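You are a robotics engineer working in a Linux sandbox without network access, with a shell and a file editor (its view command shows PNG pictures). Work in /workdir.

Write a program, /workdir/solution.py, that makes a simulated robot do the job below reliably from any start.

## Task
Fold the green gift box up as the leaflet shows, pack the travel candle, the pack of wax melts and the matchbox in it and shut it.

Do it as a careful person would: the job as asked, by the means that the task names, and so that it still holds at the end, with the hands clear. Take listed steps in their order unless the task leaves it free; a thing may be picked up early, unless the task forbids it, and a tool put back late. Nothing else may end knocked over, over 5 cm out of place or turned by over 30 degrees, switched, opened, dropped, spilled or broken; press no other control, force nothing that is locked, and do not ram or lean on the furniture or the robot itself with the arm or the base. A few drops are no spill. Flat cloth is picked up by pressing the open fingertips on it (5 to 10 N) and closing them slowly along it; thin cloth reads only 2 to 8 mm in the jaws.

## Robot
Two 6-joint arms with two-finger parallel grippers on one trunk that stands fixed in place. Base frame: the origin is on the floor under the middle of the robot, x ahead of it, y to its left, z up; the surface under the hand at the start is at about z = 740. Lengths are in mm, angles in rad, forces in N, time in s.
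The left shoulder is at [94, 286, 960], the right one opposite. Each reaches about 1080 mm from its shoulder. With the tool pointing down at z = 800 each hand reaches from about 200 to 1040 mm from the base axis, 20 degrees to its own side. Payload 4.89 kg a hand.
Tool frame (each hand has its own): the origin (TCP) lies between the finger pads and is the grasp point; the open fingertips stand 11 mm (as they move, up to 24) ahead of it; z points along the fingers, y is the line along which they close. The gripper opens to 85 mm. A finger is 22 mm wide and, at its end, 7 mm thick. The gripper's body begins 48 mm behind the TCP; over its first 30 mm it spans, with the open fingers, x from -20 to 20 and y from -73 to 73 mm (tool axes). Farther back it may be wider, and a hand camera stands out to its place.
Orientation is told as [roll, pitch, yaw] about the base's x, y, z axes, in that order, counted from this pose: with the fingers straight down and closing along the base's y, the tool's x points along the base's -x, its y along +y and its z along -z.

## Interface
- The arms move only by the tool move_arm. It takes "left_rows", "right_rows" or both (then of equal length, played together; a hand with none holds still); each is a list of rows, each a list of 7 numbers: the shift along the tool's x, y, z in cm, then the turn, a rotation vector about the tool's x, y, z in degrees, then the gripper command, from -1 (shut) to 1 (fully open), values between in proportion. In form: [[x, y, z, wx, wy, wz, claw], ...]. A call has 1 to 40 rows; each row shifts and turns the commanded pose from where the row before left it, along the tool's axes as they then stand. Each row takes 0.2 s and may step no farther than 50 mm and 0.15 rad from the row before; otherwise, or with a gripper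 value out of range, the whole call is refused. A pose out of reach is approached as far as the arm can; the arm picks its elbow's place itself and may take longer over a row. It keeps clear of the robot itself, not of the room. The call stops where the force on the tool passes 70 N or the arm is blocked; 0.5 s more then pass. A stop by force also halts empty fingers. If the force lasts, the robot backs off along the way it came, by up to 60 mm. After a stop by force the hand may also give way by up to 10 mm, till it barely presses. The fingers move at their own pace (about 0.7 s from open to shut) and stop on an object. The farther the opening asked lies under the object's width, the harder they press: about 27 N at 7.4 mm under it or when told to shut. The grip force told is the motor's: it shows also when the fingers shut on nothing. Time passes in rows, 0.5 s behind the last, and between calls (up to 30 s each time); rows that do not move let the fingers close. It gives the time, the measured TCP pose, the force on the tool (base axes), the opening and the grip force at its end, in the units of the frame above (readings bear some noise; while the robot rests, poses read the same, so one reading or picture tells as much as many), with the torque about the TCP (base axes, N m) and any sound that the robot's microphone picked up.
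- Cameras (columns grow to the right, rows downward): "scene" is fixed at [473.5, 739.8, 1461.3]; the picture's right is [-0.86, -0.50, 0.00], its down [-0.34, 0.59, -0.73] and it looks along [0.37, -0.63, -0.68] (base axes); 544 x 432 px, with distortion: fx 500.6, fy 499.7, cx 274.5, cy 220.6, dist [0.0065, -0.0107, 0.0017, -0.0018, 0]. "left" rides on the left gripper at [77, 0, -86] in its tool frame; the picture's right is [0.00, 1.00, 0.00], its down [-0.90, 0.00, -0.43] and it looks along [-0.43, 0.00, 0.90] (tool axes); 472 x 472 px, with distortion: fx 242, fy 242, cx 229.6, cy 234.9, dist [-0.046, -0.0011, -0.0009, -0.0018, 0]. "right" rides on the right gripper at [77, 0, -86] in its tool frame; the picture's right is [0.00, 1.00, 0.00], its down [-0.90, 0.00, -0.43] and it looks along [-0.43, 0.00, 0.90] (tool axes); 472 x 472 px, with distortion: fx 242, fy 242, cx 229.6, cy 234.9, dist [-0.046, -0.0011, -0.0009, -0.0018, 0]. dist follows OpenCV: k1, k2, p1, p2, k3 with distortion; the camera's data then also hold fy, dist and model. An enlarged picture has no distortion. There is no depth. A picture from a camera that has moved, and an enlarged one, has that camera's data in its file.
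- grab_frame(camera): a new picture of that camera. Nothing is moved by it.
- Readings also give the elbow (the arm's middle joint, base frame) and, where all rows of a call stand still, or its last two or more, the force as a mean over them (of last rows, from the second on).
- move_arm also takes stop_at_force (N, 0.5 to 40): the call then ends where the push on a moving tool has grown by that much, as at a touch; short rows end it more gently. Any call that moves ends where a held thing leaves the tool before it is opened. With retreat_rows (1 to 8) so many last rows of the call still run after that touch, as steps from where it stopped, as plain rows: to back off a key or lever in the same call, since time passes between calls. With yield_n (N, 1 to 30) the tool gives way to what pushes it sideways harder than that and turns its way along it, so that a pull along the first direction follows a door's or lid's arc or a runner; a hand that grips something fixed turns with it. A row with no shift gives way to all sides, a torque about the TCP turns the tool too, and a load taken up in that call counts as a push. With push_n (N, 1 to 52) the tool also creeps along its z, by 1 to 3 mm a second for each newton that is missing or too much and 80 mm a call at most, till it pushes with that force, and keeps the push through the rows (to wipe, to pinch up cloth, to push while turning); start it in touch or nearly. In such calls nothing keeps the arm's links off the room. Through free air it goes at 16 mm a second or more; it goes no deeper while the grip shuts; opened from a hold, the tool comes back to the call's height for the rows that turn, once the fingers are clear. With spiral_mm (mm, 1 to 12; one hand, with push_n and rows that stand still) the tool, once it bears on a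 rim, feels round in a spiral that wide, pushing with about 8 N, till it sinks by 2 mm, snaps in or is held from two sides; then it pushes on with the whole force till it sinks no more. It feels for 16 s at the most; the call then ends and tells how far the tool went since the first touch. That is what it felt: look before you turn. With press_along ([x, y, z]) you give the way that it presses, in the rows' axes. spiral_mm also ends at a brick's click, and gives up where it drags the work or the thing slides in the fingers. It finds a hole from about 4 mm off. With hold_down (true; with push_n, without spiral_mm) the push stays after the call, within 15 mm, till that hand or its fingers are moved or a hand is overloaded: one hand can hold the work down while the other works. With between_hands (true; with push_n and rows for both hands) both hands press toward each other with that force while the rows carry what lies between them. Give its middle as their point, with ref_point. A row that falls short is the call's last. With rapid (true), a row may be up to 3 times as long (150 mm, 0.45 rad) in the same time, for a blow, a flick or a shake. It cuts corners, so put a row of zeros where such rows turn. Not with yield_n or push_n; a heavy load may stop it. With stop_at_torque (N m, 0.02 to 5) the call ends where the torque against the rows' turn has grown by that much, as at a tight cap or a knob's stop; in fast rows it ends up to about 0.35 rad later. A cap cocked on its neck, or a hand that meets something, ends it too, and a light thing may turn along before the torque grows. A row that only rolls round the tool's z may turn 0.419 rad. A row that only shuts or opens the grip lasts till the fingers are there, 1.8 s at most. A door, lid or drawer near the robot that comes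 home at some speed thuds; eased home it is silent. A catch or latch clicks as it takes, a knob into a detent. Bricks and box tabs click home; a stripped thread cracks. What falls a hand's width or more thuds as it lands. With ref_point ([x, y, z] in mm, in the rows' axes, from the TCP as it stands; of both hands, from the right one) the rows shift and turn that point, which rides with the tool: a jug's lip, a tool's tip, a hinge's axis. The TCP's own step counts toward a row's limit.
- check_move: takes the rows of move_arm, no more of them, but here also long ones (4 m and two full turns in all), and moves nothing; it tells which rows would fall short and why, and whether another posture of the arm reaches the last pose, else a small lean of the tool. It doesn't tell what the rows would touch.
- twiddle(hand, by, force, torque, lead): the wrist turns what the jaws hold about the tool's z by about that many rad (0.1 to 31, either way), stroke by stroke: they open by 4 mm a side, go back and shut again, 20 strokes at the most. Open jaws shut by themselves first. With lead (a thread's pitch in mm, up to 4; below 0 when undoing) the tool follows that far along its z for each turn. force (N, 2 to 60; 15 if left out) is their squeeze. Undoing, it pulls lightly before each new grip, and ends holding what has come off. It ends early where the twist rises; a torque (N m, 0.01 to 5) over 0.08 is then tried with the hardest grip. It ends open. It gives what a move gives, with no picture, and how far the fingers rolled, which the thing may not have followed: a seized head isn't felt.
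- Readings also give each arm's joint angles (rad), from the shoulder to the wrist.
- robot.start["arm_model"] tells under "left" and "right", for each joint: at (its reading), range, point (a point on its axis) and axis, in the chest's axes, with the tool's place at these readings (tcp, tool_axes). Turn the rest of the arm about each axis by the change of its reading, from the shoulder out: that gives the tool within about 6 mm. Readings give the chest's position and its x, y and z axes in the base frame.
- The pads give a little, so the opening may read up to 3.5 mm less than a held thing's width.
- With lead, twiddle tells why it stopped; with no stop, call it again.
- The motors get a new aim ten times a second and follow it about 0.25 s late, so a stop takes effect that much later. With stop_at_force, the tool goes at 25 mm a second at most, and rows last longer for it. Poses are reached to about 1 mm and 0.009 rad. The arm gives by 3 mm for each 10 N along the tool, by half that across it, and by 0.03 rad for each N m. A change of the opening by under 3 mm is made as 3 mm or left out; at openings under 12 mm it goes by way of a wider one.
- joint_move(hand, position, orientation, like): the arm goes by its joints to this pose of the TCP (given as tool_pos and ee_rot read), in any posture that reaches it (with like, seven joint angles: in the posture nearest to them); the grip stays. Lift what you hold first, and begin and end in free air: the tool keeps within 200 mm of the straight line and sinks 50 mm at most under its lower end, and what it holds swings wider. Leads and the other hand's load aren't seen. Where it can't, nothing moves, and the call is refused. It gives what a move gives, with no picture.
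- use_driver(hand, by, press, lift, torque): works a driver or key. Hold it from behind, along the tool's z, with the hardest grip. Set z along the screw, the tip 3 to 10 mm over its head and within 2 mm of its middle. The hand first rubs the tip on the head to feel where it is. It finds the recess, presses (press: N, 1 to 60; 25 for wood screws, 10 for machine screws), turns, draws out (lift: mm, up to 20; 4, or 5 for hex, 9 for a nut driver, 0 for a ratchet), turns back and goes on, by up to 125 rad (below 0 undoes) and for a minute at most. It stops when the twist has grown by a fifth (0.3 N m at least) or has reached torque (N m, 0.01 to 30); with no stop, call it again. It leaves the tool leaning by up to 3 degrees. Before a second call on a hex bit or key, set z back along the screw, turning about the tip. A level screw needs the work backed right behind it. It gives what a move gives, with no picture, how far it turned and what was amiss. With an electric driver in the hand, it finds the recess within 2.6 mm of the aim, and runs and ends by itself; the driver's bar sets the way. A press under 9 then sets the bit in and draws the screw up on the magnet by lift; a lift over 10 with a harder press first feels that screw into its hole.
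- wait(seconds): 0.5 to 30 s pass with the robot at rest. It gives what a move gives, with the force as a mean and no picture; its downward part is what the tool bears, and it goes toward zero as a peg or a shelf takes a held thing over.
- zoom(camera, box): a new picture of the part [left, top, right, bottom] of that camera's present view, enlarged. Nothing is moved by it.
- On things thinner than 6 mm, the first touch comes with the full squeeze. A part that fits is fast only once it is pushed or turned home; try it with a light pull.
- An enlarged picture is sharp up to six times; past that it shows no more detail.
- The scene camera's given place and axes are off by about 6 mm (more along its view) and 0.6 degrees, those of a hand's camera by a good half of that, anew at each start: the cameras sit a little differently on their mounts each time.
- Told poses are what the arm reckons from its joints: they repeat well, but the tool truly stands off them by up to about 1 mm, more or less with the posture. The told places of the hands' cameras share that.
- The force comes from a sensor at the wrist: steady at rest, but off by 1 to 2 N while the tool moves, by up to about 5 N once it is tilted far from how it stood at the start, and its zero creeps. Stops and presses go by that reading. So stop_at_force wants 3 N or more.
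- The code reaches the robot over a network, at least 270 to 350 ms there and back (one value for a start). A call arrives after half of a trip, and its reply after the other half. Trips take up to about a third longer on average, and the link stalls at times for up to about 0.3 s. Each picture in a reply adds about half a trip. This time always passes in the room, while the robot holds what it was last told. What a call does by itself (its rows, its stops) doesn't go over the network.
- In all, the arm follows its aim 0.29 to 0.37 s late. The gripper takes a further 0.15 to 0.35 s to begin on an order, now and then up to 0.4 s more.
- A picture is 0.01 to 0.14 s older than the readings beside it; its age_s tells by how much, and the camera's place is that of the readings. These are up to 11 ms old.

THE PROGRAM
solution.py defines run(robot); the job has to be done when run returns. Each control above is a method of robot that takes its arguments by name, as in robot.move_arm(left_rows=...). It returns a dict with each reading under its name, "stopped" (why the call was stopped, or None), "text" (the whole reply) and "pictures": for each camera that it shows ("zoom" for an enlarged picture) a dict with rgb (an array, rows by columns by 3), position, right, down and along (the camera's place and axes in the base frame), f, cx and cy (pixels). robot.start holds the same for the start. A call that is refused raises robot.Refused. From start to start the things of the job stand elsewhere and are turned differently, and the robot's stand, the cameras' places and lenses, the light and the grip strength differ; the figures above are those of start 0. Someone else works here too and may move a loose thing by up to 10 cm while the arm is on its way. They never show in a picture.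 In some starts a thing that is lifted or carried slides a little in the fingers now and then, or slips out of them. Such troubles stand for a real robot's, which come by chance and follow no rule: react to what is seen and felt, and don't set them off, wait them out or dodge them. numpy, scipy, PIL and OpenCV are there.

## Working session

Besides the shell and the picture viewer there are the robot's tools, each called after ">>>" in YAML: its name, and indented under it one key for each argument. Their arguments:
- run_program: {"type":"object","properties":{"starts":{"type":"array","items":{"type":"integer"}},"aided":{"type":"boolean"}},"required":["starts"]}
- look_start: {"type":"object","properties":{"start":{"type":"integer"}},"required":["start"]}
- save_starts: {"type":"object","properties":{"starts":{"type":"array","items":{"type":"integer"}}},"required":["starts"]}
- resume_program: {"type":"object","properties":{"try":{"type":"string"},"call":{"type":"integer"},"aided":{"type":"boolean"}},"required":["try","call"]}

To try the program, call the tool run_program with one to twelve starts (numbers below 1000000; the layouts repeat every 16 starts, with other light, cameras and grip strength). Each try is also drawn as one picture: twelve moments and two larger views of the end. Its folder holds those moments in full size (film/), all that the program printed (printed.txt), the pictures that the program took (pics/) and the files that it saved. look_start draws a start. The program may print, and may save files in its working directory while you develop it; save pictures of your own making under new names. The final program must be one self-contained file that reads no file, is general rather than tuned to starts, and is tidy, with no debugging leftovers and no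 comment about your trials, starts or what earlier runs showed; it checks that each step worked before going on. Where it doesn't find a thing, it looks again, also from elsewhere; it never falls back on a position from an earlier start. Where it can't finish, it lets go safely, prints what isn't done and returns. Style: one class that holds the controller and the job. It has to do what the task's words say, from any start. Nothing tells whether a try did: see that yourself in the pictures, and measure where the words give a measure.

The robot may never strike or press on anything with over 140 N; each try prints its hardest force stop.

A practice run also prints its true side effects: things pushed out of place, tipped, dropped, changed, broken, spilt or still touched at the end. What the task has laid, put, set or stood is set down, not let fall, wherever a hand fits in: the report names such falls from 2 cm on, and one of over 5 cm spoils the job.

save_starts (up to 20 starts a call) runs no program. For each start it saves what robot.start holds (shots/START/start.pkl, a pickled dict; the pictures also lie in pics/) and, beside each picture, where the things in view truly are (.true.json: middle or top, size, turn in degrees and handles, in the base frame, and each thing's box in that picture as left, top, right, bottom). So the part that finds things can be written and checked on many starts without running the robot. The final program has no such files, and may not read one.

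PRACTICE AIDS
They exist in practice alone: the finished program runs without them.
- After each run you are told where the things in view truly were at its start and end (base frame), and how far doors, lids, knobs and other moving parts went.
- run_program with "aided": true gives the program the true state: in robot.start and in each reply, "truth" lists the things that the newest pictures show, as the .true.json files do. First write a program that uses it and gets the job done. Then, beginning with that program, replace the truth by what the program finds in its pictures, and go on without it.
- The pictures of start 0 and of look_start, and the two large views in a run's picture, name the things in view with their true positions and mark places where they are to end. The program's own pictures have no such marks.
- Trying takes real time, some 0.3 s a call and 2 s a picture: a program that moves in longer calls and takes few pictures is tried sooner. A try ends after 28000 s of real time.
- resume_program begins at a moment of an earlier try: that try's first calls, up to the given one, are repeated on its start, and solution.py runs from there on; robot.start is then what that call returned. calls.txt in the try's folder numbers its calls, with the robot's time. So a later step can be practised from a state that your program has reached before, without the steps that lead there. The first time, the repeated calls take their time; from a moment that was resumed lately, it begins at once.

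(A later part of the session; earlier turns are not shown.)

View /workdir/runs/068_start607/film.png

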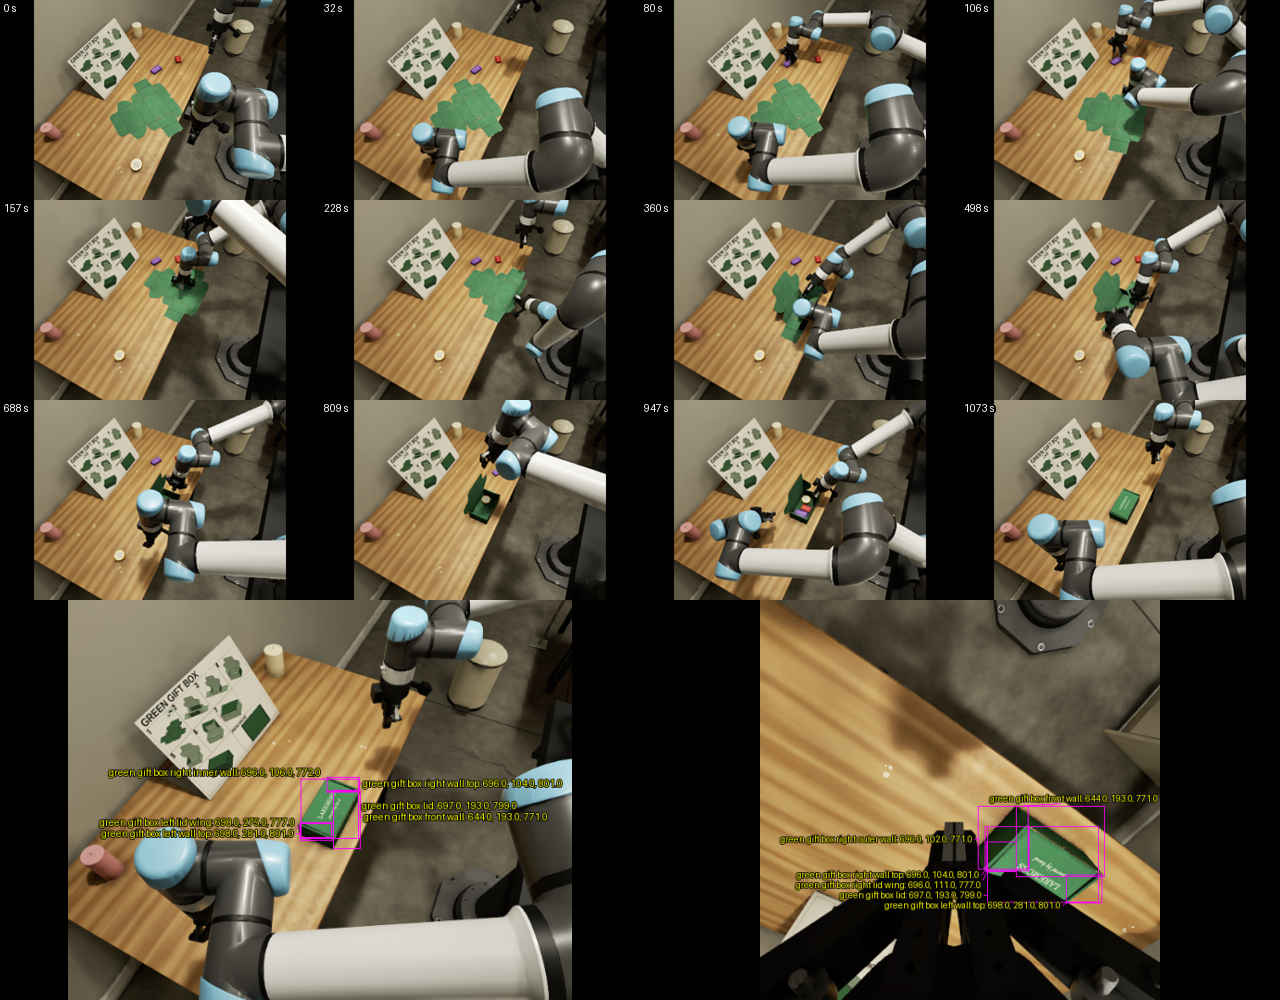

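```bash
cd /workdir && grep -c "has slipped" runs/05[2-9]*/printed.txt runs/06*/printed.txt | grep -v ":0"; ls runs/067_start512 | head -20; cat dev.py | head -70; cat takes.py
```

```text
runs/057_start405/printed.txt:1
runs/063_start408/printed.txt:1
runs/064_start505/printed.txt:1
runs/064_start506/printed.txt:1
runs/064_start509/printed.txt:1
runs/068_start601/printed.txt:1
runs/068_start604/printed.txt:1
runs/068_start607/printed.txt:2
runs/068_start609/printed.txt:1
runs/068_start611/printed.txt:1
calls.txt
film
film.png
log.txt
mark_0.pkl
mark_1.pkl
mark_2.pkl
mark_3.pkl
mark_4.pkl
mark_5.pkl
mark_6.pkl
mark_7.pkl
mark_8.pkl
mark_9.pkl
pics
printed.txt
solution.py
v_102_box.pkl
v_110_box.pkl
v_120_box.pkl
import builtins, pickle, sys, os, glob, time, traceback
from job import *
np.set_printoptions(precision=1, suppress=True, linewidth=200)
def log(*a):
    with open('log.txt', 'a') as f: builtins.print(*a, file=f)
SHORT={'front wall':'F','back wall':'B','lid':'LID','tuck flap':'TUCK'}
MINE={'front':'F','back':'B','lid':'LID','tuck':'TUCK'}
for s in ('left','right'):
    for n,m,k in (('front ear','front ear','fe'),('back ear','back ear','be'),('outer wall','outer','o'),('wall top','rim','t'),('inner wall','inner','i'),('lid wing','wing','w')):
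        SHORT[f'{s} {n}']=MINE[f'{s} {m}']=s[0].upper()+k
class Spy:
    """wraps the robot: logs calls, keeps the truth"""
    def __init__(s, robot):
        s._r = robot; s.Refused = robot.Refused; s.start = dict(robot.start); s.truth = {}; s.n = 0; s.shown = {}; s.take(robot.start)
    def take(s, r):
        s.fresh = set()
        for t in r.get('truth') or []:
            n = t['name'].replace('green gift box ', ''); n = SHORT.get(n, n); s.truth[n] = t; s.fresh.add(n)
    def state(s, everything=False):
        out = []
        for n in sorted(s.fresh):
            t = s.truth[n]
            if 'now' in t:
                if abs(t['now']-s.shown.get(n, 0)) > 2.5 or (everything and abs(t['now']) > 1): out.append(f"{n}={t['now']:.0f}"); s.shown[n] = t['now']
            elif 'centre' in t:
                v = np.array([*t['centre'], t['yaw'], t.get('tilt', 0)])
                if np.abs(v-s.shown.get(n, 1e9)).max() > 2.5: out.append(f"{n.split()[-1] if n in THINGS or 'box' in n else n}@"+','.join(f'{x:.0f}' for x in v)); s.shown[n] = v
        return ' '.join(out)
    def __getattr__(s, name):
        f = getattr(s._r, name)
        def call(**kw):
            r = f(**kw); s.n += 1; s.take(r)
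            fr = sys._getframe(1); names = []
            while fr and len(names) < 14: names.append(fr.f_code.co_name); fr = fr.f_back
            who = [n for n in names if n not in ('send', 'follow', 'go', 'call', '<lambda>', '<dictcomp>', '<listcomp>', '<genexpr>', '<module>', 'run', 'g')][:2]
            msg = f"[{s.n}] {'<'.join(who)}"; note = ''
            for h in HANDS:
                if h+'_rows' in kw:
                    F = np.array(r[h+'_ft_force']); msg += f' {h[0].upper()}'
                    if np.linalg.norm(F) > 7: note += f' F={F}'
                    if (r[h+'_grasp_force'] > 3 and r[h+'_opening'] > .2 and 'set_jaw' in who) or 'set_down' in who: note += f" o={r[h+'_opening']}/{r[h+'_grasp_force']:.0f}N"
            if r.get('stopped'): note += ' STOP '+r['stopped'][8:62]
            extra = [l for l in r['text'].split('\n') if l and not l.startswith(('left_', 'right_', 'clock', 'chest', 'left joints', 'right joints', 'stopped', 'stops so'))]
            if extra and name in ('move_arm', 'wait'): note += ' !'+' / '.join(extra)[:140]
            st = s.state()
            if st or note: log(msg+note, st)
            return r
        return call
class Dev(GiftBoxJob):
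    def __init__(s, robot, resume=None, until=None, cheat=False):
        spy = Spy(robot); s.first_step = 0; s.until = until
        if resume:
            t, k = resume.split(':')
            d, spy.n, spy.truth = pickle.load(open(glob.glob(f'/workdir/runs/{t}*/mark_{k}.pkl')[0], 'rb')); s.__dict__.update(d); s.robot = spy; s.first_step = int(k); s.until = until
        else: super().__init__(spy)
        s.spy = spy; s.cheat = cheat
    def steps(s):
        def wrapped(k, what, f):
            def g():
                d = {a: v for a, v in s.__dict__.items() if a not in ('robot', 'spy')}
                pickle.dump((d, s.spy.n, s.spy.truth), open(f'mark_{k}.pkl', 'wb')); log(f'=== {k} {what}: call {s.spy.n} t={s.now["clock"]:.0f}')
                try: f()
                except BaseException as e: log('FAIL', repr(e), [f'{x.name}:{x.lineno}' for x in traceback.extract_tb(e.__traceback__)][-6:]); raise
            return what, g
        return [wrapped(k, *x) for k, x in enumerate(super().steps())][s.first_step:s.until]
    def resync(s, box=True):
        s.now = s.spy.start; s.aim = {h: s.pose(h) for h in HANDS}; s.jaw = {h: min(85., s.now[h+'_opening']) for h in HANDS}
        if box: s.box = s.true_box()
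    def true_box(s):
        b = s.spy.truth.get('green gift box'); return None if b is None else flat(*b['centre'][:2], b['yaw'], TABLE_Z)
import sys,glob,os,json
from PIL import Image, ImageDraw
run=sys.argv[1]; S=125
dirs=sorted(glob.glob(f'runs/{run}_start*')); rows=[]
for d in dirs:
    z=sorted(glob.glob(d+'/pics/*_zoom.png'),key=lambda p:int(os.path.basename(p).split('_')[0])); row=[]
    prev=None
    for p in z:
        j=json.load(open(p[:-3]+'json')); n=int(os.path.basename(p).split('_')[0])
        nxt=os.path.exists(d+f'/pics/{n+1:03d}_zoom.png')
        if j['position'][2]<1130 and not nxt and j['position'][2]<1000 and j['along'][2]<-0.6: row.append((p,n))
    rows.append((d,row))
im=Image.new('RGB',(S*max(len(r) for _,r in rows),S*len(rows)))
for i,(d,row) in enumerate(rows):
    for k,(p,n) in enumerate(row):
        q=Image.open(p).convert('RGB').resize((S,S)); ImageDraw.Draw(q).text((3,3),d.split('start')[1]+f' {n}',fill=(255,255,0)); im.paste(q,(S*k,S*i))
im.save('/tmp/a.png'); print(im.size)
```

```bash
cd /workdir && for f in runs/0[4-6]*/log.txt; do awk -v f=$f '/left the tool|held thing/ && /(take|pack|travel|set_down|put_aside)/ {print f": "prev2; print f": "prev; print f": "$0; getline a; print f": "a; print "--"} {prev2=prev; prev=$0}' $f; done | cut -c1-230 | grep -v "^$" | head -120
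```

```text
runs/043_start111/log.txt:    spot[21] True melts [-3.8  2.8] -1
runs/043_start111/log.txt: [24] set_jaw<take R o=39.6/6N melts@872,-52,749,-111,0
runs/043_start111/log.txt: [25] take<put_aside R STOP in row 3 (right hand): the held thing left the tool; t 
runs/043_start111/log.txt:    spot[29] True melts [-4.   3.2] -1
--
runs/048_start132/log.txt: [22] set_jaw<take R o=55.9/5N matchbox@665,-70,749,24,0
runs/048_start132/log.txt: [23] take<take R matchbox@664,-71,784,24,0
runs/048_start132/log.txt: [24] travel<put_aside R STOP in row 6 (right hand): the held thing left the tool; t matchbox@713,-130,748,22,0
runs/048_start132/log.txt:     in hand [ -2.8  45.2 -95. ] tilt 0
--
runs/048_start137/log.txt:    spot[10] True melts [4.2 1.3] 0
runs/048_start137/log.txt: [13] set_jaw<take R o=39.5/8N 
runs/048_start137/log.txt: [14] take<take R STOP in row 3 (right hand): the held thing left the tool; t 
runs/048_start137/log.txt:     in hand [ -4.9   0.4 -35.2] tilt 0
--
runs/048_start141/log.txt: [276] set_jaw<take R o=36.0/20N 
runs/048_start141/log.txt: [277] take<take R matchbox@285,-714,784,38,0
runs/048_start141/log.txt: [278] travel<pack R STOP in row 14 (right hand): the held thing left the tool;  matchbox@466,-568,748,118,0
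runs/048_start141/log.txt:     in hand [ -18.7   40.3 -108.1] tilt 0
--
runs/053_start309/log.txt: [239] set_jaw<take L o=36.1/18N 
runs/053_start309/log.txt: [240] take<take L matchbox@706,-183,784,72,0
runs/053_start309/log.txt: [241] travel<pack L STOP in row 16 (left hand): the held thing left the tool; t !heard: thud matchbox@650,-8,748,103,0
runs/053_start309/log.txt:     in hand [ -35.    28.8 -151.9] tilt 0
--
runs/057_start405/log.txt: [234] set_jaw<take L o=39.6/10N 
runs/057_start405/log.txt: [235] take<take L melts@717,-70,784,-158,0
runs/057_start405/log.txt: [236] travel<pack L STOP in row 10 (left hand): the held thing left the tool; t !heard: thud melts@664,23,749,-171,0
runs/057_start405/log.txt:     in hand [   6.7  -39.2 -146.4] tilt 0
--
runs/063_start408/log.txt: [25] take<take R matchbox@623,-9,784,18,0
runs/063_start408/log.txt:     in hand [-0.8  4.8  0. ] tilt 0
runs/063_start408/log.txt: [26] travel<put_aside R STOP in row 5 (right hand): the held thing left the tool; t matchbox@625,-8,748,19,0
runs/063_start408/log.txt:     in hand [  7.7  18.1 -86.4] tilt 0
--
```

```bash
cd /workdir && cmp solution.py runs/068_start600/solution.py && echo same; grep -n "#" solution.py | cut -c1-170; echo; grep -n -i -E "open\(|pickle|truth|import |\bprint\(|start [0-9]|trial|debug|earlier" solution.py | cut -c1-150; grep -n "^class " solution.py; python3 -m pyflakes solution.py 2>&1 | head
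```

```text
same
17:# The upper corner of the kitchen counter, with some margin, from the near left corner of the table's top.
20:# The left arm; the right one is its mirror image.
26:# Where the parts begin in the row of balls that encloses an arm.
29:# The things in packing order: length, width, height, where each is set down and how far it is then pushed aside.
36:# The diameter of the white label on the candle's lid.
39:# The box, in its own frame: origin under the middle of its floor, x to the right, y towards the lid.
46:# What a place costs the plan if it leaves an arm next to no room.
337:# Hand poses in the box's frame.
370:            # The hand turns its narrow side to the lid's wing, which swings forward with the back wall.
548:# What the two hands do at the same time, stage by stage, for choosing where the box is to lie.
612:        # Until the table is seen, all that lies ahead at its height counts as solid.
618:    # ------------------------------------------------------------------ moving
652:                # Card that only slides off the pads stops the move, too.
656:            # A jolt, as of tabs that snap home, is over at once; so the hand feels its way on.
751:            # A load is carried low and over the table.
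835:    # ------------------------------------------------------------------ seeing
931:                # The near edge is one of the long sides.
1131:            # The sides that face the camera widen the patch.
1176:    # ------------------------------------------------------------------ planning
1305:    # ------------------------------------------------------------------ handling the things
1447:            # It has met a wall or another thing. It goes back to where it lay, to be gripped anew.
1524:            # A finger thickens above its tip. In a narrow gap it stays a little higher, or it would wedge a neighbour aside.
1534:    # ------------------------------------------------------------------ folding
1624:                # The flat blank, seen from several sides, shows how the cameras truly sit on their mounts.
1645:            # A straight way may pass too close to the shoulder.
1774:        # While the first inner wall rolls over, the back wall must stand upright for its ear to fit under it.
1821:    # ------------------------------------------------------------------ shutting
1882:                # The tuck flap is in, and the lid only needs another push.
1900:    # ------------------------------------------------------------------ the job

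2:import itertools
3:import re
5:import cv2
6:import numpy as np
7:from scipy.optimize import least_squares
8:from scipy.spatial import cKDTree
9:from scipy.spatial.transform import Rotation
649:                print(f"The {self.load[hand]} has slipped from the {hand} hand.")
1009:                for trial in (values + change, values - change):
1010:                    score = cover(trial)
1012:                        best, values = score, trial
1921:                print(f"The {hand} hand is not clear: {trouble}.")
1929:            print("The box is folded, packed and shut.")
1931:            print(f"Stopped, as {trouble}. Not done: {'; '.join(what for what, _ in steps)}.")
597:class GiftBoxJob:
python3.13: No module named pyflakes
```

>>> run_program:
  starts: [612,613,614,615,616,617,618,619,620,621,622,623]
  aided: false

```text
start 612: the program ran to its end; ended at 951 s after 336 calls; force stops 0; side effects: none; picture: runs/069_start612/film.png
truly, at the start (base frame, mm): green gift box middle [759.0, 210.0, 741.0], turned -83.0 degrees; travel candle middle [677.0, 501.0, 753.0], turned 105.0 degrees; green gift box inside top [763.0, 210.0, 742.0], turned -83.0 degrees; pack of wax melts middle [948.0, -70.0, 749.0], turned 45.0 degrees; matchbox middle [711.0, -110.0, 748.0], turned 26.0 degrees; green gift box left front ear middle [664.0, 311.0, 741.0], turned to -0.0 degrees (shut 90.0, open 0.0); green gift box left inner wall middle [736.0, 393.0, 741.0], turned to 0.0 degrees (shut 90.0, open 0.0); green gift box left wall top middle [740.0, 362.0, 741.0], turned to 0.0 degrees (shut 90.0, open 0.0); green gift box left outer wall middle [744.0, 330.0, 741.0], turned to -0.0 degrees (shut 90.0, open 0.0); green gift box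 front wall middle [676.0, 200.0, 741.0], turned to 0.0 degrees (shut 90.0, open 0.0); green gift box right inner wall middle [781.0, 26.0, 741.0], turned to 0.0 degrees (shut 90.0, open 0.0); green gift box left back ear middle [826.0, 331.0, 741.0], turned to 0.0 degrees (shut 90.0, open 0.0); green gift box right front ear middle [691.0, 89.0, 741.0], turned to -0.0 degrees (shut 90.0, open 0.0); green gift box right wall top middle [778.0, 58.0, 741.0], turned to 0.0 degrees (shut 90.0, open 0.0); green gift box right outer wall middle [774.0, 90.0, 741.0], turned to -0.0 degrees (shut 90.0, open 0.0); green gift box back wall middle [842.0, 220.0, 741.0], turned to -0.0 degrees (shut 90.0, open 0.0)
truly, at the end (base frame, mm): green gift box middle [692.0, 217.0, 741.0], turned -89.0 degrees; travel candle middle [709.0, 171.0, 755.0], turned 76.0 degrees; green gift box inside top [696.0, 217.0, 742.0], turned -89.0 degrees; pack of wax melts middle [699.0, 269.0, 751.0], turned -2.0 degrees; matchbox middle [677.0, 220.0, 750.0], turned 2.0 degrees; green gift box right wall top middle [694.0, 128.0, 801.0], turned to 89.3 degrees (shut 90.0, open 0.0); green gift box right front ear middle [663.0, 128.0, 770.0], turned to 90.0 degrees (shut 90.0, open 0.0); green gift box right outer wall middle [694.0, 126.0, 771.0], turned to 89.6 degrees (shut 90.0, open 0.0); green gift box right lid wing middle [693.0, 135.0, 777.0], turned to 90.9 degrees (shut 90.0, open 0.0); green gift box right inner wall middle [694.0, 131.0, 772.0], turned to 91.0 degrees (shut 90.0, open 0.0); green gift box right back ear middle [723.0, 129.0, 769.0], turned to 90.0 degrees (shut 90.0, open 0.0); green gift box lid middle [692.0, 217.0, 799.0], turned to 91.0 degrees (shut 90.0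, open 0.0); green gift box front wall middle [638.0, 216.0, 771.0], turned to 89.3 degrees (shut 90.0, open 0.0); green gift box tuck flap middle [640.0, 216.0, 770.0], turned to 88.6 degrees (shut 90.0, open 0.0); green gift box back wall middle [745.0, 218.0, 771.0], turned to 91.1 degrees (shut 90.0, open 0.0); green gift box left wall top middle [690.0, 306.0, 801.0], turned to 89.1 degrees (shut 90.0, open 0.0)
truly, parts that move: green gift box left front ear turns from 90 (shut) to 0 (open) degrees: -0 at the start, -1.3 to 156.4 on the way, 89.5 at the end; green gift box left inner wall turns from 90 (shut) to 0 (open) degrees: 0 at the start, 0 to 98.3 on the way, 91 at the end; green gift box left wall top turns from 90 (shut) to 0 (open) degrees: 0 at the start, 0 to 95.3 on the way, 89.1 at the end; green gift box left outer wall turns from 90 (shut) to 0 (open) degrees: -0 at the start, -0.5 to 90.6 on the way, 89.6 at the end; green gift box front wall turns from 90 (shut) to 0 (open) degrees: 0 at the start, -16.3 to 141 on the way, 89.3 at the end; green gift box right inner wall turns from 90 (shut) to 0 (open) degrees: 0 at the start, 0 to 106.5 on the way, 91 at the end; green gift box left back ear turns from 90 (shut) to 0 (open) degrees: 0 at the start, 0 to 162.3 on the way, 89.5 at the end; green gift box right front ear turns from 90 (shut) to 0 (open) degrees: -0 at the start, -3.7 to 155.6 on the way, 90 at the end
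The box is folded, packed and shut.

start 613: the program ran to its end; ended at 928 s after 307 calls; force stops 0; side effects: none; picture: runs/069_start613/film.png
truly, at the start (base frame, mm): green gift box middle [749.0, 281.0, 741.0], turned -94.0 degrees; travel candle middle [907.0, 508.0, 753.0], turned 93.0 degrees; green gift box inside top [753.0, 280.0, 742.0], turned -94.0 degrees; pack of wax melts middle [716.0, -69.0, 749.0], turned -159.0 degrees; matchbox middle [705.0, -183.0, 748.0], turned 72.0 degrees; green gift box left front ear middle [675.0, 398.0, 741.0], turned to -0.0 degrees (shut 90.0, open 0.0); green gift box front wall middle [666.0, 286.0, 741.0], turned to 0.0 degrees (shut 90.0, open 0.0); green gift box left outer wall middle [757.0, 401.0, 741.0], turned to -0.0 degrees (shut 90.0, open 0.0); green gift box left wall top middle [759.0, 434.0, 741.0], turned to 0.0 degrees (shut 90.0, open 0.0); green gift box left inner wall middle [761.0, 465.0, 741.0], turned to 0.0 degrees (shut 90.0, open 0.0); green gift box right inner wall middle [736.0, 96.0, 741.0], turned to 0.0 degrees (shut 90.0, open 0.0); green gift box right front ear middle [660.0, 175.0, 741.0], turned to -0.0 degrees (shut 90.0, open 0.0); green gift box right wall top middle [739.0, 128.0, 741.0], turned to 0.0 degrees (shut 90.0, open 0.0); green gift box left back ear middle [838.0, 387.0, 741.0], turned to 0.0 degrees (shut 90.0, open 0.0)
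truly, at the end (base frame, mm): green gift box middle [695.0, 222.0, 741.0], turned -92.0 degrees; travel candle middle [712.0, 175.0, 755.0], turned 87.0 degrees; green gift box inside top [699.0, 221.0, 742.0], turned -92.0 degrees; pack of wax melts middle [706.0, 273.0, 751.0], turned 171.0 degrees; green gift box right wall top middle [692.0, 133.0, 801.0], turned to 88.5 degrees (shut 90.0, open 0.0); green gift box right front ear middle [661.0, 134.0, 770.0], turned to 89.8 degrees (shut 90.0, open 0.0); green gift box right outer wall middle [691.0, 131.0, 771.0], turned to 89.6 degrees (shut 90.0, open 0.0); green gift box right lid wing middle [691.0, 140.0, 777.0], turned to 91.3 degrees (shut 90.0, open 0.0); green gift box right inner wall middle [692.0, 135.0, 772.0], turned to 91.8 degrees (shut 90.0, open 0.0); green gift box lid middle [695.0, 222.0, 799.0], turned to 91.0 degrees (shut 90.0, open 0.0); green gift box front wall middle [641.0, 224.0, 771.0], turned to 89.3 degrees (shut 90.0, open 0.0); green gift box tuck flap middle [643.0, 224.0, 770.0], turned to 88.5 degrees (shut 90.0, open 0.0); green gift box back wall middle [748.0, 219.0, 771.0], turned to 91.1 degrees (shut 90.0, open 0.0); green gift box left wall top middle [699.0, 310.0, 801.0], turned to 88.7 degrees (shut 90.0, open 0.0); green gift box left outer wall middle [699.0, 313.0, 771.0], turned to 89.6 degrees (shut 90.0, open 0.0); green gift box left back ear middle [728.0, 309.0, 769.0], turned to 89.5 degrees (shut 90.0, open 0.0)
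truly, parts that move: green gift box left front ear turns from 90 (shut) to 0 (open) degrees: -0 at the start, -1.3 to 155.6 on the way, 89.5 at the end; green gift box front wall turns from 90 (shut) to 0 (open) degrees: 0 at the start, -16.2 to 141.1 on the way, 89.3 at the end; green gift box left outer wall turns from 90 (shut) to 0 (open) degrees: -0 at the start, -1.8 to 90.7 on the way, 89.6 at the end; green gift box left wall top turns from 90 (shut) to 0 (open) degrees: 0 at the start, 0 to 96.1 on the way, 88.7 at the end; green gift box left inner wall turns from 90 (shut) to 0 (open) degrees: 0 at the start, 0 to 106 on the way, 91.2 at the end; green gift box right inner wall turns from 90 (shut) to 0 (open) degrees: 0 at the start, 0 to 106.3 on the way, 91.8 at the end; green gift box right front ear turns from 90 (shut) to 0 (open) degrees: -0 at the start, -3.9 to 155.6 on the way, 89.8 at the end; green gift box right wall top turns from 90 (shut) to 0 (open) degrees: 0 at the start, 0 to 102.3 on the way, 88.5 at the end
The box is folded, packed and shut.

start 614: the program ran to its end; ended at 990 s after 325 calls; force stops 0; side effects: none; picture: runs/069_start614/film.png
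truly, at the start (base frame, mm): green gift box middle [744.0, 217.0, 741.0], turned -105.0 degrees; travel candle middle [986.0, 442.0, 753.0], turned -69.0 degrees; green gift box inside top [748.0, 216.0, 742.0], turned -105.0 degrees; pack of wax melts middle [1007.0, -22.0, 749.0], turned 54.0 degrees; matchbox middle [962.0, -208.0, 748.0], turned 145.0 degrees; green gift box left front ear middle [693.0, 346.0, 741.0], turned to -0.0 degrees (shut 90.0, open 0.0); green gift box left inner wall middle [791.0, 396.0, 741.0], turned to 0.0 degrees (shut 90.0, open 0.0); green gift box left wall top middle [783.0, 365.0, 741.0], turned to 0.0 degrees (shut 90.0, open 0.0); green gift box left outer wall middle [775.0, 334.0, 741.0], turned to -0.0 degrees (shut 90.0, open 0.0); green gift box front wall middle [664.0, 238.0, 741.0], turned to 0.0 degrees (shut 90.0, open 0.0); green gift box right inner wall middle [698.0, 38.0, 741.0], turned to 0.0 degrees (shut 90.0, open 0.0); green gift box left back ear middle [852.0, 305.0, 741.0], turned to 0.0 degrees (shut 90.0, open 0.0); green gift box right wall top middle [706.0, 69.0, 741.0], turned to 0.0 degrees (shut 90.0, open 0.0); green gift box right front ear middle [637.0, 129.0, 741.0], turned to -0.0 degrees (shut 90.0, open 0.0); green gift box right outer wall middle [714.0, 100.0, 741.0], turned to -0.0 degrees (shut 90.0, open 0.0); green gift box back wall middle [825.0, 196.0, 741.0], turned to -0.0 degrees (shut 90.0, open 0.0)
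truly, at the end (base frame, mm): green gift box middle [746.0, 162.0, 741.0], turned -90.0 degrees; travel candle middle [760.0, 115.0, 755.0], turned -74.0 degrees; green gift box inside top [750.0, 162.0, 742.0], turned -90.0 degrees; pack of wax melts middle [750.0, 212.0, 751.0], turned 3.0 degrees; green gift box right wall top middle [746.0, 73.0, 801.0], turned to 88.3 degrees (shut 90.0, open 0.0); green gift box right front ear middle [716.0, 74.0, 770.0], turned to 89.9 degrees (shut 90.0, open 0.0); green gift box right outer wall middle [746.0, 71.0, 771.0], turned to 89.6 degrees (shut 90.0, open 0.0); green gift box right lid wing middle [746.0, 80.0, 777.0], turned to 89.9 degrees (shut 90.0, open 0.0); green gift box right inner wall middle [746.0, 76.0, 772.0], turned to 92.0 degrees (shut 90.0, open 0.0); green gift box right back ear middle [776.0, 74.0, 769.0], turned to 90.0 degrees (shut 90.0, open 0.0); green gift box lid middle [746.0, 162.0, 799.0], turned to 91.1 degrees (shut 90.0, open 0.0); green gift box front wall middle [692.0, 162.0, 771.0], turned to 89.4 degrees (shut 90.0, open 0.0); green gift box tuck flap middle [694.0, 162.0, 770.0], turned to 88.5 degrees (shut 90.0, open 0.0); green gift box back wall middle [799.0, 163.0, 771.0], turned to 91.0 degrees (shut 90.0, open 0.0); green gift box left wall top middle [745.0, 251.0, 801.0], turned to 89.2 degrees (shut 90.0, open 0.0); green gift box left front ear middle [715.0, 251.0, 770.0], turned to 89.5 degrees (shut 90.0, open 0.0)
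truly, parts that move: green gift box left front ear turns from 90 (shut) to 0 (open) degrees: -0 at the start, -1.3 to 155.2 on the way, 89.5 at the end; green gift box left inner wall turns from 90 (shut) to 0 (open) degrees: 0 at the start, 0 to 97.8 on the way, 90.9 at the end; green gift box left wall top turns from 90 (shut) to 0 (open) degrees: 0 at the start, 0 to 101.7 on the way, 89.2 at the end; green gift box left outer wall turns from 90 (shut) to 0 (open) degrees: -0 at the start, -1.3 to 90.5 on the way, 89.6 at the end; green gift box front wall turns from 90 (shut) to 0 (open) degrees: 0 at the start, -16 to 142 on the way, 89.4 at the end; green gift box right inner wall turns from 90 (shut) to 0 (open) degrees: 0 at the start, 0 to 106.3 on the way, 92 at the end; green gift box left back ear turns from 90 (shut) to 0 (open) degrees: 0 at the start, 0 to 160.1 on the way, 89.5 at the end; green gift box right wall top turns from 90 (shut) to 0 (open) degrees: 0 at the start, 0 to 103 on the way, 88.3 at the end
The box is folded, packed and shut.

start 615: the program ran to its end; ended at 956 s after 329 calls; force stops 0; side effects: none; picture: runs/069_start615/film.png
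truly, at the start (base frame, mm): green gift box middle [780.0, 54.0, 741.0], turned -71.0 degrees; travel candle middle [743.0, 371.0, 753.0], turned 78.0 degrees; green gift box inside top [784.0, 56.0, 742.0], turned -71.0 degrees; pack of wax melts middle [989.0, -210.0, 749.0], turned -33.0 degrees; matchbox middle [722.0, -204.0, 748.0], turned -7.0 degrees; green gift box left inner wall middle [721.0, 230.0, 741.0], turned to 0.0 degrees (shut 90.0, open 0.0); green gift box left wall top middle [731.0, 200.0, 741.0], turned to 0.0 degrees (shut 90.0, open 0.0); green gift box left outer wall middle [741.0, 169.0, 741.0], turned to -0.0 degrees (shut 90.0, open 0.0); green gift box left front ear middle [667.0, 135.0, 741.0], turned to -0.0 degrees (shut 90.0, open 0.0); green gift box left back ear middle [822.0, 186.0, 741.0], turned to 0.0 degrees (shut 90.0, open 0.0); green gift box right front ear middle [738.0, -78.0, 741.0], turned to -0.0 degrees (shut 90.0, open 0.0); green gift box right inner wall middle [839.0, -121.0, 741.0], turned to 0.0 degrees (shut 90.0, open 0.0); green gift box left lid wing middle [905.0, 207.0, 741.0], turned to 0.0 degrees (shut 90.0, open 0.0); green gift box right wall top middle [828.0, -91.0, 741.0], turned to 0.0 degrees (shut 90.0, open 0.0); green gift box right outer wall middle [818.0, -60.0, 741.0], turned to -0.0 degrees (shut 90.0, open 0.0); green gift box front wall middle [701.0, 28.0, 741.0], turned to 0.0 degrees (shut 90.0, open 0.0)
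truly, at the end (base frame, mm): green gift box middle [693.0, 66.0, 741.0], turned -91.0 degrees; travel candle middle [708.0, 18.0, 755.0], turned -52.0 degrees; green gift box inside top [697.0, 66.0, 742.0], turned -91.0 degrees; pack of wax melts middle [699.0, 118.0, 751.0], turned 1.0 degrees; green gift box right wall top middle [691.0, -23.0, 801.0], turned to 89.2 degrees (shut 90.0, open 0.0); green gift box right back ear middle [721.0, -23.0, 769.0], turned to 89.9 degrees (shut 90.0, open 0.0); green gift box right outer wall middle [691.0, -25.0, 771.0], turned to 89.6 degrees (shut 90.0, open 0.0); green gift box right lid wing middle [691.0, -16.0, 777.0], turned to 92.0 degrees (shut 90.0, open 0.0); green gift box right inner wall middle [691.0, -21.0, 772.0], turned to 91.1 degrees (shut 90.0, open 0.0); green gift box right front ear middle [661.0, -22.0, 770.0], turned to 89.7 degrees (shut 90.0, open 0.0); green gift box lid middle [693.0, 66.0, 799.0], turned to 91.0 degrees (shut 90.0, open 0.0); green gift box back wall middle [746.0, 65.0, 771.0], turned to 91.0 degrees (shut 90.0, open 0.0); green gift box left wall top middle [695.0, 154.0, 801.0], turned to 88.5 degrees (shut 90.0, open 0.0); green gift box left front ear middle [665.0, 155.0, 770.0], turned to 89.5 degrees (shut 90.0, open 0.0); green gift box tuck flap middle [641.0, 67.0, 770.0], turned to 88.5 degrees (shut 90.0, open 0.0); green gift box front wall middle [639.0, 67.0, 771.0], turned to 89.4 degrees (shut 90.0, open 0.0)
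truly, parts that move: green gift box left inner wall turns from 90 (shut) to 0 (open) degrees: 0 at the start, 0 to 96.3 on the way, 91.6 at the end; green gift box left wall top turns from 90 (shut) to 0 (open) degrees: 0 at the start, 0 to 96.4 on the way, 88.5 at the end; green gift box left outer wall turns from 90 (shut) to 0 (open) degrees: -0 at the start, -0.4 to 90.5 on the way, 89.6 at the end; green gift box left front ear turns from 90 (shut) to 0 (open) degrees: -0 at the start, -1.3 to 152.6 on the way, 89.5 at the end; green gift box left back ear turns from 90 (shut) to 0 (open) degrees: 0 at the start, 0 to 161.8 on the way, 89.5 at the end; green gift box right front ear turns from 90 (shut) to 0 (open) degrees: -0 at the start, -2.8 to 157.3 on the way, 89.7 at the end; green gift box right inner wall turns from 90 (shut) to 0 (open) degrees: 0 at the start, 0 to 101.6 on the way, 91.1 at the end; green gift box left lid wing turns from 90 (shut) to 0 (open) degrees: 0 at the start, 0 to 157.3 on the way, 93.2 at the end
The box is folded, packed and shut.

start 616: the program ran to its end; ended at 962 s after 324 calls; force stops 0; side effects: none; picture: runs/069_start616/film.png
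truly, at the start (base frame, mm): green gift box middle [754.0, 198.0, 741.0], turned -150.0 degrees; travel candle middle [1022.0, 209.0, 753.0], turned -24.0 degrees; green gift box inside top [756.0, 195.0, 742.0], turned -150.0 degrees; pack of wax melts middle [800.0, -167.0, 749.0], turned -13.0 degrees; matchbox middle [623.0, -9.0, 748.0], turned 17.0 degrees; green gift box front wall middle [712.0, 270.0, 741.0], turned to 0.0 degrees (shut 90.0, open 0.0); green gift box right front ear middle [616.0, 213.0, 741.0], turned to -0.0 degrees (shut 90.0, open 0.0); green gift box left front ear middle [809.0, 325.0, 741.0], turned to -0.0 degrees (shut 90.0, open 0.0); green gift box right outer wall middle [649.0, 138.0, 741.0], turned to -0.0 degrees (shut 90.0, open 0.0); green gift box left outer wall middle [858.0, 259.0, 741.0], turned to -0.0 degrees (shut 90.0, open 0.0); green gift box right wall top middle [621.0, 121.0, 741.0], turned to 0.0 degrees (shut 90.0, open 0.0); green gift box right lid wing middle [747.0, 1.0, 741.0], turned to 0.0 degrees (shut 90.0, open 0.0); green gift box right inner wall middle [594.0, 105.0, 741.0], turned to 0.0 degrees (shut 90.0, open 0.0); green gift box left wall top middle [886.0, 275.0, 741.0], turned to 0.0 degrees (shut 90.0, open 0.0); green gift box right back ear middle [698.0, 71.0, 741.0], turned to 0.0 degrees (shut 90.0, open 0.0); green gift box back wall middle [796.0, 126.0, 741.0], turned to -0.0 degrees (shut 90.0, open 0.0)
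truly, at the end (base frame, mm): green gift box middle [682.0, 126.0, 741.0], turned -105.0 degrees; travel candle middle [686.0, 78.0, 755.0], turned -46.0 degrees; green gift box inside top [686.0, 125.0, 742.0], turned -105.0 degrees; pack of wax melts middle [700.0, 171.0, 751.0], turned -17.0 degrees; matchbox middle [669.0, 136.0, 750.0], turned -15.0 degrees; green gift box left wall top middle [706.0, 212.0, 801.0], turned to 88.9 degrees (shut 90.0, open 0.0); green gift box left lid wing middle [704.0, 206.0, 777.0], turned to 90.0 degrees (shut 90.0, open 0.0); green gift box left outer wall middle [706.0, 214.0, 771.0], turned to 89.6 degrees (shut 90.0, open 0.0); green gift box left inner wall middle [705.0, 209.0, 772.0], turned to 91.1 degrees (shut 90.0, open 0.0); green gift box left back ear middle [734.0, 204.0, 769.0], turned to 89.5 degrees (shut 90.0, open 0.0); green gift box left front ear middle [676.0, 220.0, 770.0], turned to 89.5 degrees (shut 90.0, open 0.0); green gift box lid middle [682.0, 126.0, 799.0], turned to 91.0 degrees (shut 90.0, open 0.0); green gift box right wall top middle [658.0, 41.0, 801.0], turned to 89.0 degrees (shut 90.0, open 0.0); green gift box back wall middle [733.0, 112.0, 771.0], turned to 91.1 degrees (shut 90.0, open 0.0); green gift box right front ear middle [629.0, 49.0, 770.0], turned to 89.7 degrees (shut 90.0, open 0.0); green gift box tuck flap middle [632.0, 140.0, 770.0], turned to 88.6 degrees (shut 90.0, open 0.0)
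truly, parts that move: green gift box front wall turns from 90 (shut) to 0 (open) degrees: 0 at the start, -16 to 141.1 on the way, 89.3 at the end; green gift box right front ear turns from 90 (shut) to 0 (open) degrees: -0 at the start, -3.9 to 155.3 on the way, 89.7 at the end; green gift box left front ear turns from 90 (shut) to 0 (open) degrees: -0 at the start, -1.3 to 156.9 on the way, 89.5 at the end; green gift box right outer wall turns from 90 (shut) to 0 (open) degrees: -0 at the start, -0.4 to 90.5 on the way, 89.6 at the end; green gift box left outer wall turns from 90 (shut) to 0 (open) degrees: -0 at the start, -1.1 to 91 on the way, 89.6 at the end; green gift box right wall top turns from 90 (shut) to 0 (open) degrees: 0 at the start, 0 to 102.5 on the way, 89 at the end; green gift box right lid wing turns from 90 (shut) to 0 (open) degrees: 0 at the start, 0 to 152 on the way, 89.7 at the end; green gift box right inner wall turns from 90 (shut) to 0 (open) degrees: 0 at the start, 0 to 106 on the way, 91.3 at the end
The box is folded, packed and shut.

start 617: the program ran to its end; ended at 1006 s after 360 calls; force stops 0; side effects: none; picture: runs/069_start617/film.png
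truly, at the start (base frame, mm): green gift box middle [833.0, 138.0, 741.0], turned 55.0 degrees; travel candle middle [919.0, 521.0, 753.0], turned 122.0 degrees; green gift box inside top [830.0, 140.0, 742.0], turned 55.0 degrees; pack of wax melts middle [837.0, -109.0, 749.0], turned 22.0 degrees; matchbox middle [932.0, -132.0, 748.0], turned 69.0 degrees; green gift box tuck flap middle [632.0, 278.0, 741.0], turned to -0.0 degrees (shut 90.0, open 0.0); green gift box left inner wall middle [727.0, -14.0, 741.0], turned to 0.0 degrees (shut 90.0, open 0.0); green gift box left wall top middle [745.0, 12.0, 741.0], turned to 0.0 degrees (shut 90.0, open 0.0); green gift box lid middle [697.0, 233.0, 741.0], turned to -0.0 degrees (shut 90.0, open 0.0); green gift box left back ear middle [702.0, 93.0, 741.0], turned to 0.0 degrees (shut 90.0, open 0.0); green gift box right lid wing middle [756.0, 320.0, 741.0], turned to 0.0 degrees (shut 90.0, open 0.0); green gift box left outer wall middle [764.0, 39.0, 741.0], turned to -0.0 degrees (shut 90.0, open 0.0); green gift box left lid wing middle [636.0, 148.0, 741.0], turned to 0.0 degrees (shut 90.0, open 0.0); green gift box left front ear middle [836.0, -1.0, 741.0], turned to -0.0 degrees (shut 90.0, open 0.0); green gift box back wall middle [764.0, 186.0, 741.0], turned to -0.0 degrees (shut 90.0, open 0.0); green gift box right back ear middle [830.0, 277.0, 741.0], turned to 0.0 degrees (shut 90.0, open 0.0)
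truly, at the end (base frame, mm): green gift box middle [748.0, 135.0, 741.0], turned -91.0 degrees; travel candle middle [763.0, 90.0, 755.0], turned 94.0 degrees; pack of wax melts middle [757.0, 188.0, 751.0], turned -5.0 degrees; matchbox middle [733.0, 140.0, 750.0], turned 179.0 degrees; green gift box right wall top middle [747.0, 46.0, 801.0], turned to 88.7 degrees (shut 90.0, open 0.0); green gift box right front ear middle [716.0, 47.0, 770.0], turned to 89.8 degrees (shut 90.0, open 0.0); green gift box right outer wall middle [747.0, 44.0, 771.0], turned to 89.6 degrees (shut 90.0, open 0.0); green gift box right lid wing middle [746.0, 54.0, 777.0], turned to 92.4 degrees (shut 90.0, open 0.0); green gift box right inner wall middle [747.0, 49.0, 772.0], turned to 91.6 degrees (shut 90.0, open 0.0); green gift box right back ear middle [776.0, 46.0, 769.0], turned to 89.9 degrees (shut 90.0, open 0.0); green gift box lid middle [748.0, 135.0, 799.0], turned to 91.0 degrees (shut 90.0, open 0.0); green gift box front wall middle [694.0, 136.0, 771.0], turned to 89.3 degrees (shut 90.0, open 0.0); green gift box tuck flap middle [696.0, 136.0, 770.0], turned to 88.6 degrees (shut 90.0, open 0.0); green gift box back wall middle [800.0, 135.0, 771.0], turned to 91.0 degrees (shut 90.0, open 0.0); green gift box left wall top middle [748.0, 224.0, 801.0], turned to 89.0 degrees (shut 90.0, open 0.0); green gift box left lid wing middle [748.0, 218.0, 777.0], turned to 90.3 degrees (shut 90.0, open 0.0)
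truly, parts that move: green gift box tuck flap turns from 90 (shut) to 0 (open) degrees: -0 at the start, -0.1 to 117.3 on the way, 88.6 at the end; green gift box left inner wall turns from 90 (shut) to 0 (open) degrees: 0 at the start, 0 to 101.1 on the way, 91.1 at the end; green gift box left wall top turns from 90 (shut) to 0 (open) degrees: 0 at the start, 0 to 102.4 on the way, 89 at the end; green gift box lid turns from 90 (shut) to 0 (open) degrees: -0 at the start, -16.7 to 91 on the way, 91 at the end; green gift box left back ear turns from 90 (shut) to 0 (open) degrees: 0 at the start, 0 to 161.2 on the way, 89.5 at the end; green gift box right lid wing turns from 90 (shut) to 0 (open) degrees: 0 at the start, 0 to 156.4 on the way, 92.4 at the end; green gift box left outer wall turns from 90 (shut) to 0 (open) degrees: -0 at the start, -0.5 to 90.6 on the way, 89.6 at the end; green gift box left lid wing turns from 90 (shut) to 0 (open) degrees: 0 at the start, 0 to 153.8 on the way, 90.3 at the end
The box is folded, packed and shut.

start 618: the program ran to its end; ended at 945 s after 328 calls; force stops 0; side effects: none; picture: runs/069_start618/film.png
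truly, at the start (base frame, mm): green gift box middle [728.0, 95.0, 741.0], turned -67.0 degrees; travel candle middle [903.0, 563.0, 753.0], turned 62.0 degrees; green gift box inside top [732.0, 96.0, 742.0], turned -67.0 degrees; pack of wax melts middle [756.0, -161.0, 749.0], turned 41.0 degrees; matchbox middle [641.0, -277.0, 748.0], turned 120.0 degrees; green gift box left inner wall middle [656.0, 265.0, 741.0], turned to 0.0 degrees (shut 90.0, open 0.0); green gift box left wall top middle [669.0, 236.0, 741.0], turned to 0.0 degrees (shut 90.0, open 0.0); green gift box left outer wall middle [681.0, 206.0, 741.0], turned to -0.0 degrees (shut 90.0, open 0.0); green gift box left back ear middle [760.0, 230.0, 741.0], turned to 0.0 degrees (shut 90.0, open 0.0); green gift box left front ear middle [609.0, 166.0, 741.0], turned to -0.0 degrees (shut 90.0, open 0.0); green gift box left lid wing middle [841.0, 256.0, 741.0], turned to 0.0 degrees (shut 90.0, open 0.0); green gift box back wall middle [805.0, 127.0, 741.0], turned to -0.0 degrees (shut 90.0, open 0.0); green gift box front wall middle [652.0, 62.0, 741.0], turned to 0.0 degrees (shut 90.0, open 0.0); green gift box right front ear middle [697.0, -40.0, 741.0], turned to -0.0 degrees (shut 90.0, open 0.0); green gift box lid middle [881.0, 159.0, 741.0], turned to -0.0 degrees (shut 90.0, open 0.0)
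truly, at the end (base frame, mm): green gift box middle [702.0, 96.0, 741.0], turned -87.0 degrees; travel candle middle [719.0, 49.0, 755.0], turned 61.0 degrees; green gift box inside top [706.0, 96.0, 742.0], turned -87.0 degrees; green gift box right wall top middle [706.0, 7.0, 801.0], turned to 88.4 degrees (shut 90.0, open 0.0); green gift box right outer wall middle [707.0, 5.0, 771.0], turned to 89.6 degrees (shut 90.0, open 0.0); green gift box right back ear middle [736.0, 9.0, 769.0], turned to 89.6 degrees (shut 90.0, open 0.0); green gift box right lid wing middle [706.0, 14.0, 777.0], turned to 91.4 degrees (shut 90.0, open 0.0); green gift box right inner wall middle [706.0, 9.0, 772.0], turned to 91.9 degrees (shut 90.0, open 0.0); green gift box right front ear middle [676.0, 6.0, 770.0], turned to 89.5 degrees (shut 90.0, open 0.0); green gift box lid middle [702.0, 96.0, 799.0], turned to 91.0 degrees (shut 90.0, open 0.0); green gift box back wall middle [755.0, 98.0, 771.0], turned to 91.0 degrees (shut 90.0, open 0.0); green gift box left wall top middle [698.0, 184.0, 801.0], turned to 89.5 degrees (shut 90.0, open 0.0); green gift box tuck flap middle [650.0, 93.0, 770.0], turned to 88.5 degrees (shut 90.0, open 0.0); green gift box front wall middle [648.0, 93.0, 771.0], turned to 89.4 degrees (shut 90.0, open 0.0); green gift box left front ear middle [667.0, 183.0, 770.0], turned to 89.5 degrees (shut 90.0, open 0.0); green gift box left outer wall middle [697.0, 186.0, 771.0], turned to 89.6 degrees (shut 90.0, open 0.0)
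truly, parts that move: green gift box left inner wall turns from 90 (shut) to 0 (open) degrees: 0 at the start, 0 to 96 on the way, 90.6 at the end; green gift box left wall top turns from 90 (shut) to 0 (open) degrees: 0 at the start, 0 to 100.1 on the way, 89.5 at the end; green gift box left outer wall turns from 90 (shut) to 0 (open) degrees: -0 at the start, -0.5 to 90.5 on the way, 89.6 at the end; green gift box left back ear turns from 90 (shut) to 0 (open) degrees: 0 at the start, 0 to 161.5 on the way, 89.5 at the end; green gift box left front ear turns from 90 (shut) to 0 (open) degrees: -0 at the start, -1.3 to 154.7 on the way, 89.5 at the end; green gift box left lid wing turns from 90 (shut) to 0 (open) degrees: 0 at the start, 0 to 153.5 on the way, 90.8 at the end; green gift box back wall turns from 90 (shut) to 0 (open) degrees: -0 at the start, -1.7 to 137.9 on the way, 91 at the end; green gift box front wall turns from 90 (shut) to 0 (open) degrees: 0 at the start, -15.7 to 141.4 on the way, 89.4 at the end
The box is folded, packed and shut.

start 619: the program ran to its end; ended at 923 s after 320 calls; force stops 0; side effects: none; picture: runs/069_start619/film.png
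truly, at the start (base frame, mm): green gift box middle [748.0, 208.0, 741.0], turned -73.0 degrees; travel candle middle [841.0, 484.0, 753.0], turned 104.0 degrees; green gift box inside top [751.0, 209.0, 742.0], turned -73.0 degrees; pack of wax melts middle [722.0, -182.0, 749.0], turned -71.0 degrees; matchbox middle [910.0, -59.0, 748.0], turned -24.0 degrees; green gift box left inner wall middle [692.0, 384.0, 741.0], turned to 0.0 degrees (shut 90.0, open 0.0); green gift box left wall top middle [702.0, 354.0, 741.0], turned to 0.0 degrees (shut 90.0, open 0.0); green gift box left front ear middle [636.0, 290.0, 741.0], turned to -0.0 degrees (shut 90.0, open 0.0); green gift box left outer wall middle [711.0, 323.0, 741.0], turned to -0.0 degrees (shut 90.0, open 0.0); green gift box right front ear middle [703.0, 76.0, 741.0], turned to -0.0 degrees (shut 90.0, open 0.0); green gift box left back ear middle [792.0, 339.0, 741.0], turned to 0.0 degrees (shut 90.0, open 0.0); green gift box front wall middle [668.0, 183.0, 741.0], turned to 0.0 degrees (shut 90.0, open 0.0); green gift box right inner wall middle [803.0, 31.0, 741.0], turned to 0.0 degrees (shut 90.0, open 0.0); green gift box right wall top middle [794.0, 62.0, 741.0], turned to 0.0 degrees (shut 90.0, open 0.0); green gift box right outer wall middle [784.0, 92.0, 741.0], turned to -0.0 degrees (shut 90.0, open 0.0); green gift box left lid wing middle [875.0, 358.0, 741.0], turned to 0.0 degrees (shut 90.0, open 0.0)
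truly, at the end (base frame, mm): green gift box middle [689.0, 195.0, 741.0], turned -90.0 degrees; travel candle middle [704.0, 150.0, 755.0], turned 96.0 degrees; green gift box inside top [693.0, 195.0, 742.0], turned -90.0 degrees; matchbox middle [678.0, 199.0, 750.0], turned 0.0 degrees; green gift box right wall top middle [688.0, 107.0, 801.0], turned to 88.9 degrees (shut 90.0, open 0.0); green gift box right front ear middle [658.0, 107.0, 770.0], turned to 89.9 degrees (shut 90.0, open 0.0); green gift box right outer wall middle [688.0, 104.0, 771.0], turned to 89.6 degrees (shut 90.0, open 0.0); green gift box right lid wing middle [688.0, 113.0, 777.0], turned to 91.1 degrees (shut 90.0, open 0.0); green gift box right inner wall middle [688.0, 109.0, 772.0], turned to 91.4 degrees (shut 90.0, open 0.0); green gift box right back ear middle [718.0, 107.0, 769.0], turned to 89.9 degrees (shut 90.0, open 0.0); green gift box lid middle [689.0, 195.0, 799.0], turned to 91.2 degrees (shut 90.0, open 0.0); green gift box front wall middle [635.0, 196.0, 771.0], turned to 89.4 degrees (shut 90.0, open 0.0); green gift box tuck flap middle [637.0, 196.0, 770.0], turned to 88.4 degrees (shut 90.0, open 0.0); green gift box left wall top middle [689.0, 284.0, 801.0], turned to 89.1 degrees (shut 90.0, open 0.0); green gift box back wall middle [742.0, 195.0, 771.0], turned to 91.0 degrees (shut 90.0, open 0.0); green gift box left outer wall middle [689.0, 286.0, 771.0], turned to 89.6 degrees (shut 90.0, open 0.0)
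truly, parts that move: green gift box left inner wall turns from 90 (shut) to 0 (open) degrees: 0 at the start, 0 to 103.2 on the way, 91.1 at the end; green gift box left wall top turns from 90 (shut) to 0 (open) degrees: 0 at the start, 0 to 100.4 on the way, 89.1 at the end; green gift box left front ear turns from 90 (shut) to 0 (open) degrees: -0 at the start, -1.3 to 154.9 on the way, 89.5 at the end; green gift box left outer wall turns from 90 (shut) to 0 (open) degrees: -0 at the start, -0.9 to 90.4 on the way, 89.6 at the end; green gift box right front ear turns from 90 (shut) to 0 (open) degrees: -0 at the start, -4.2 to 157 on the way, 89.9 at the end; green gift box left back ear turns from 90 (shut) to 0 (open) degrees: 0 at the start, 0 to 160 on the way, 89.5 at the end; green gift box front wall turns from 90 (shut) to 0 (open) degrees: 0 at the start, -16 to 141.4 on the way, 89.4 at the end; green gift box right inner wall turns from 90 (shut) to 0 (open) degrees: 0 at the start, 0 to 106.5 on the way, 91.4 at the end
The box is folded, packed and shut.

start 620: the program ran to its end; ended at 903 s after 306 calls; force stops 0; side effects: none; picture: runs/069_start620/film.png
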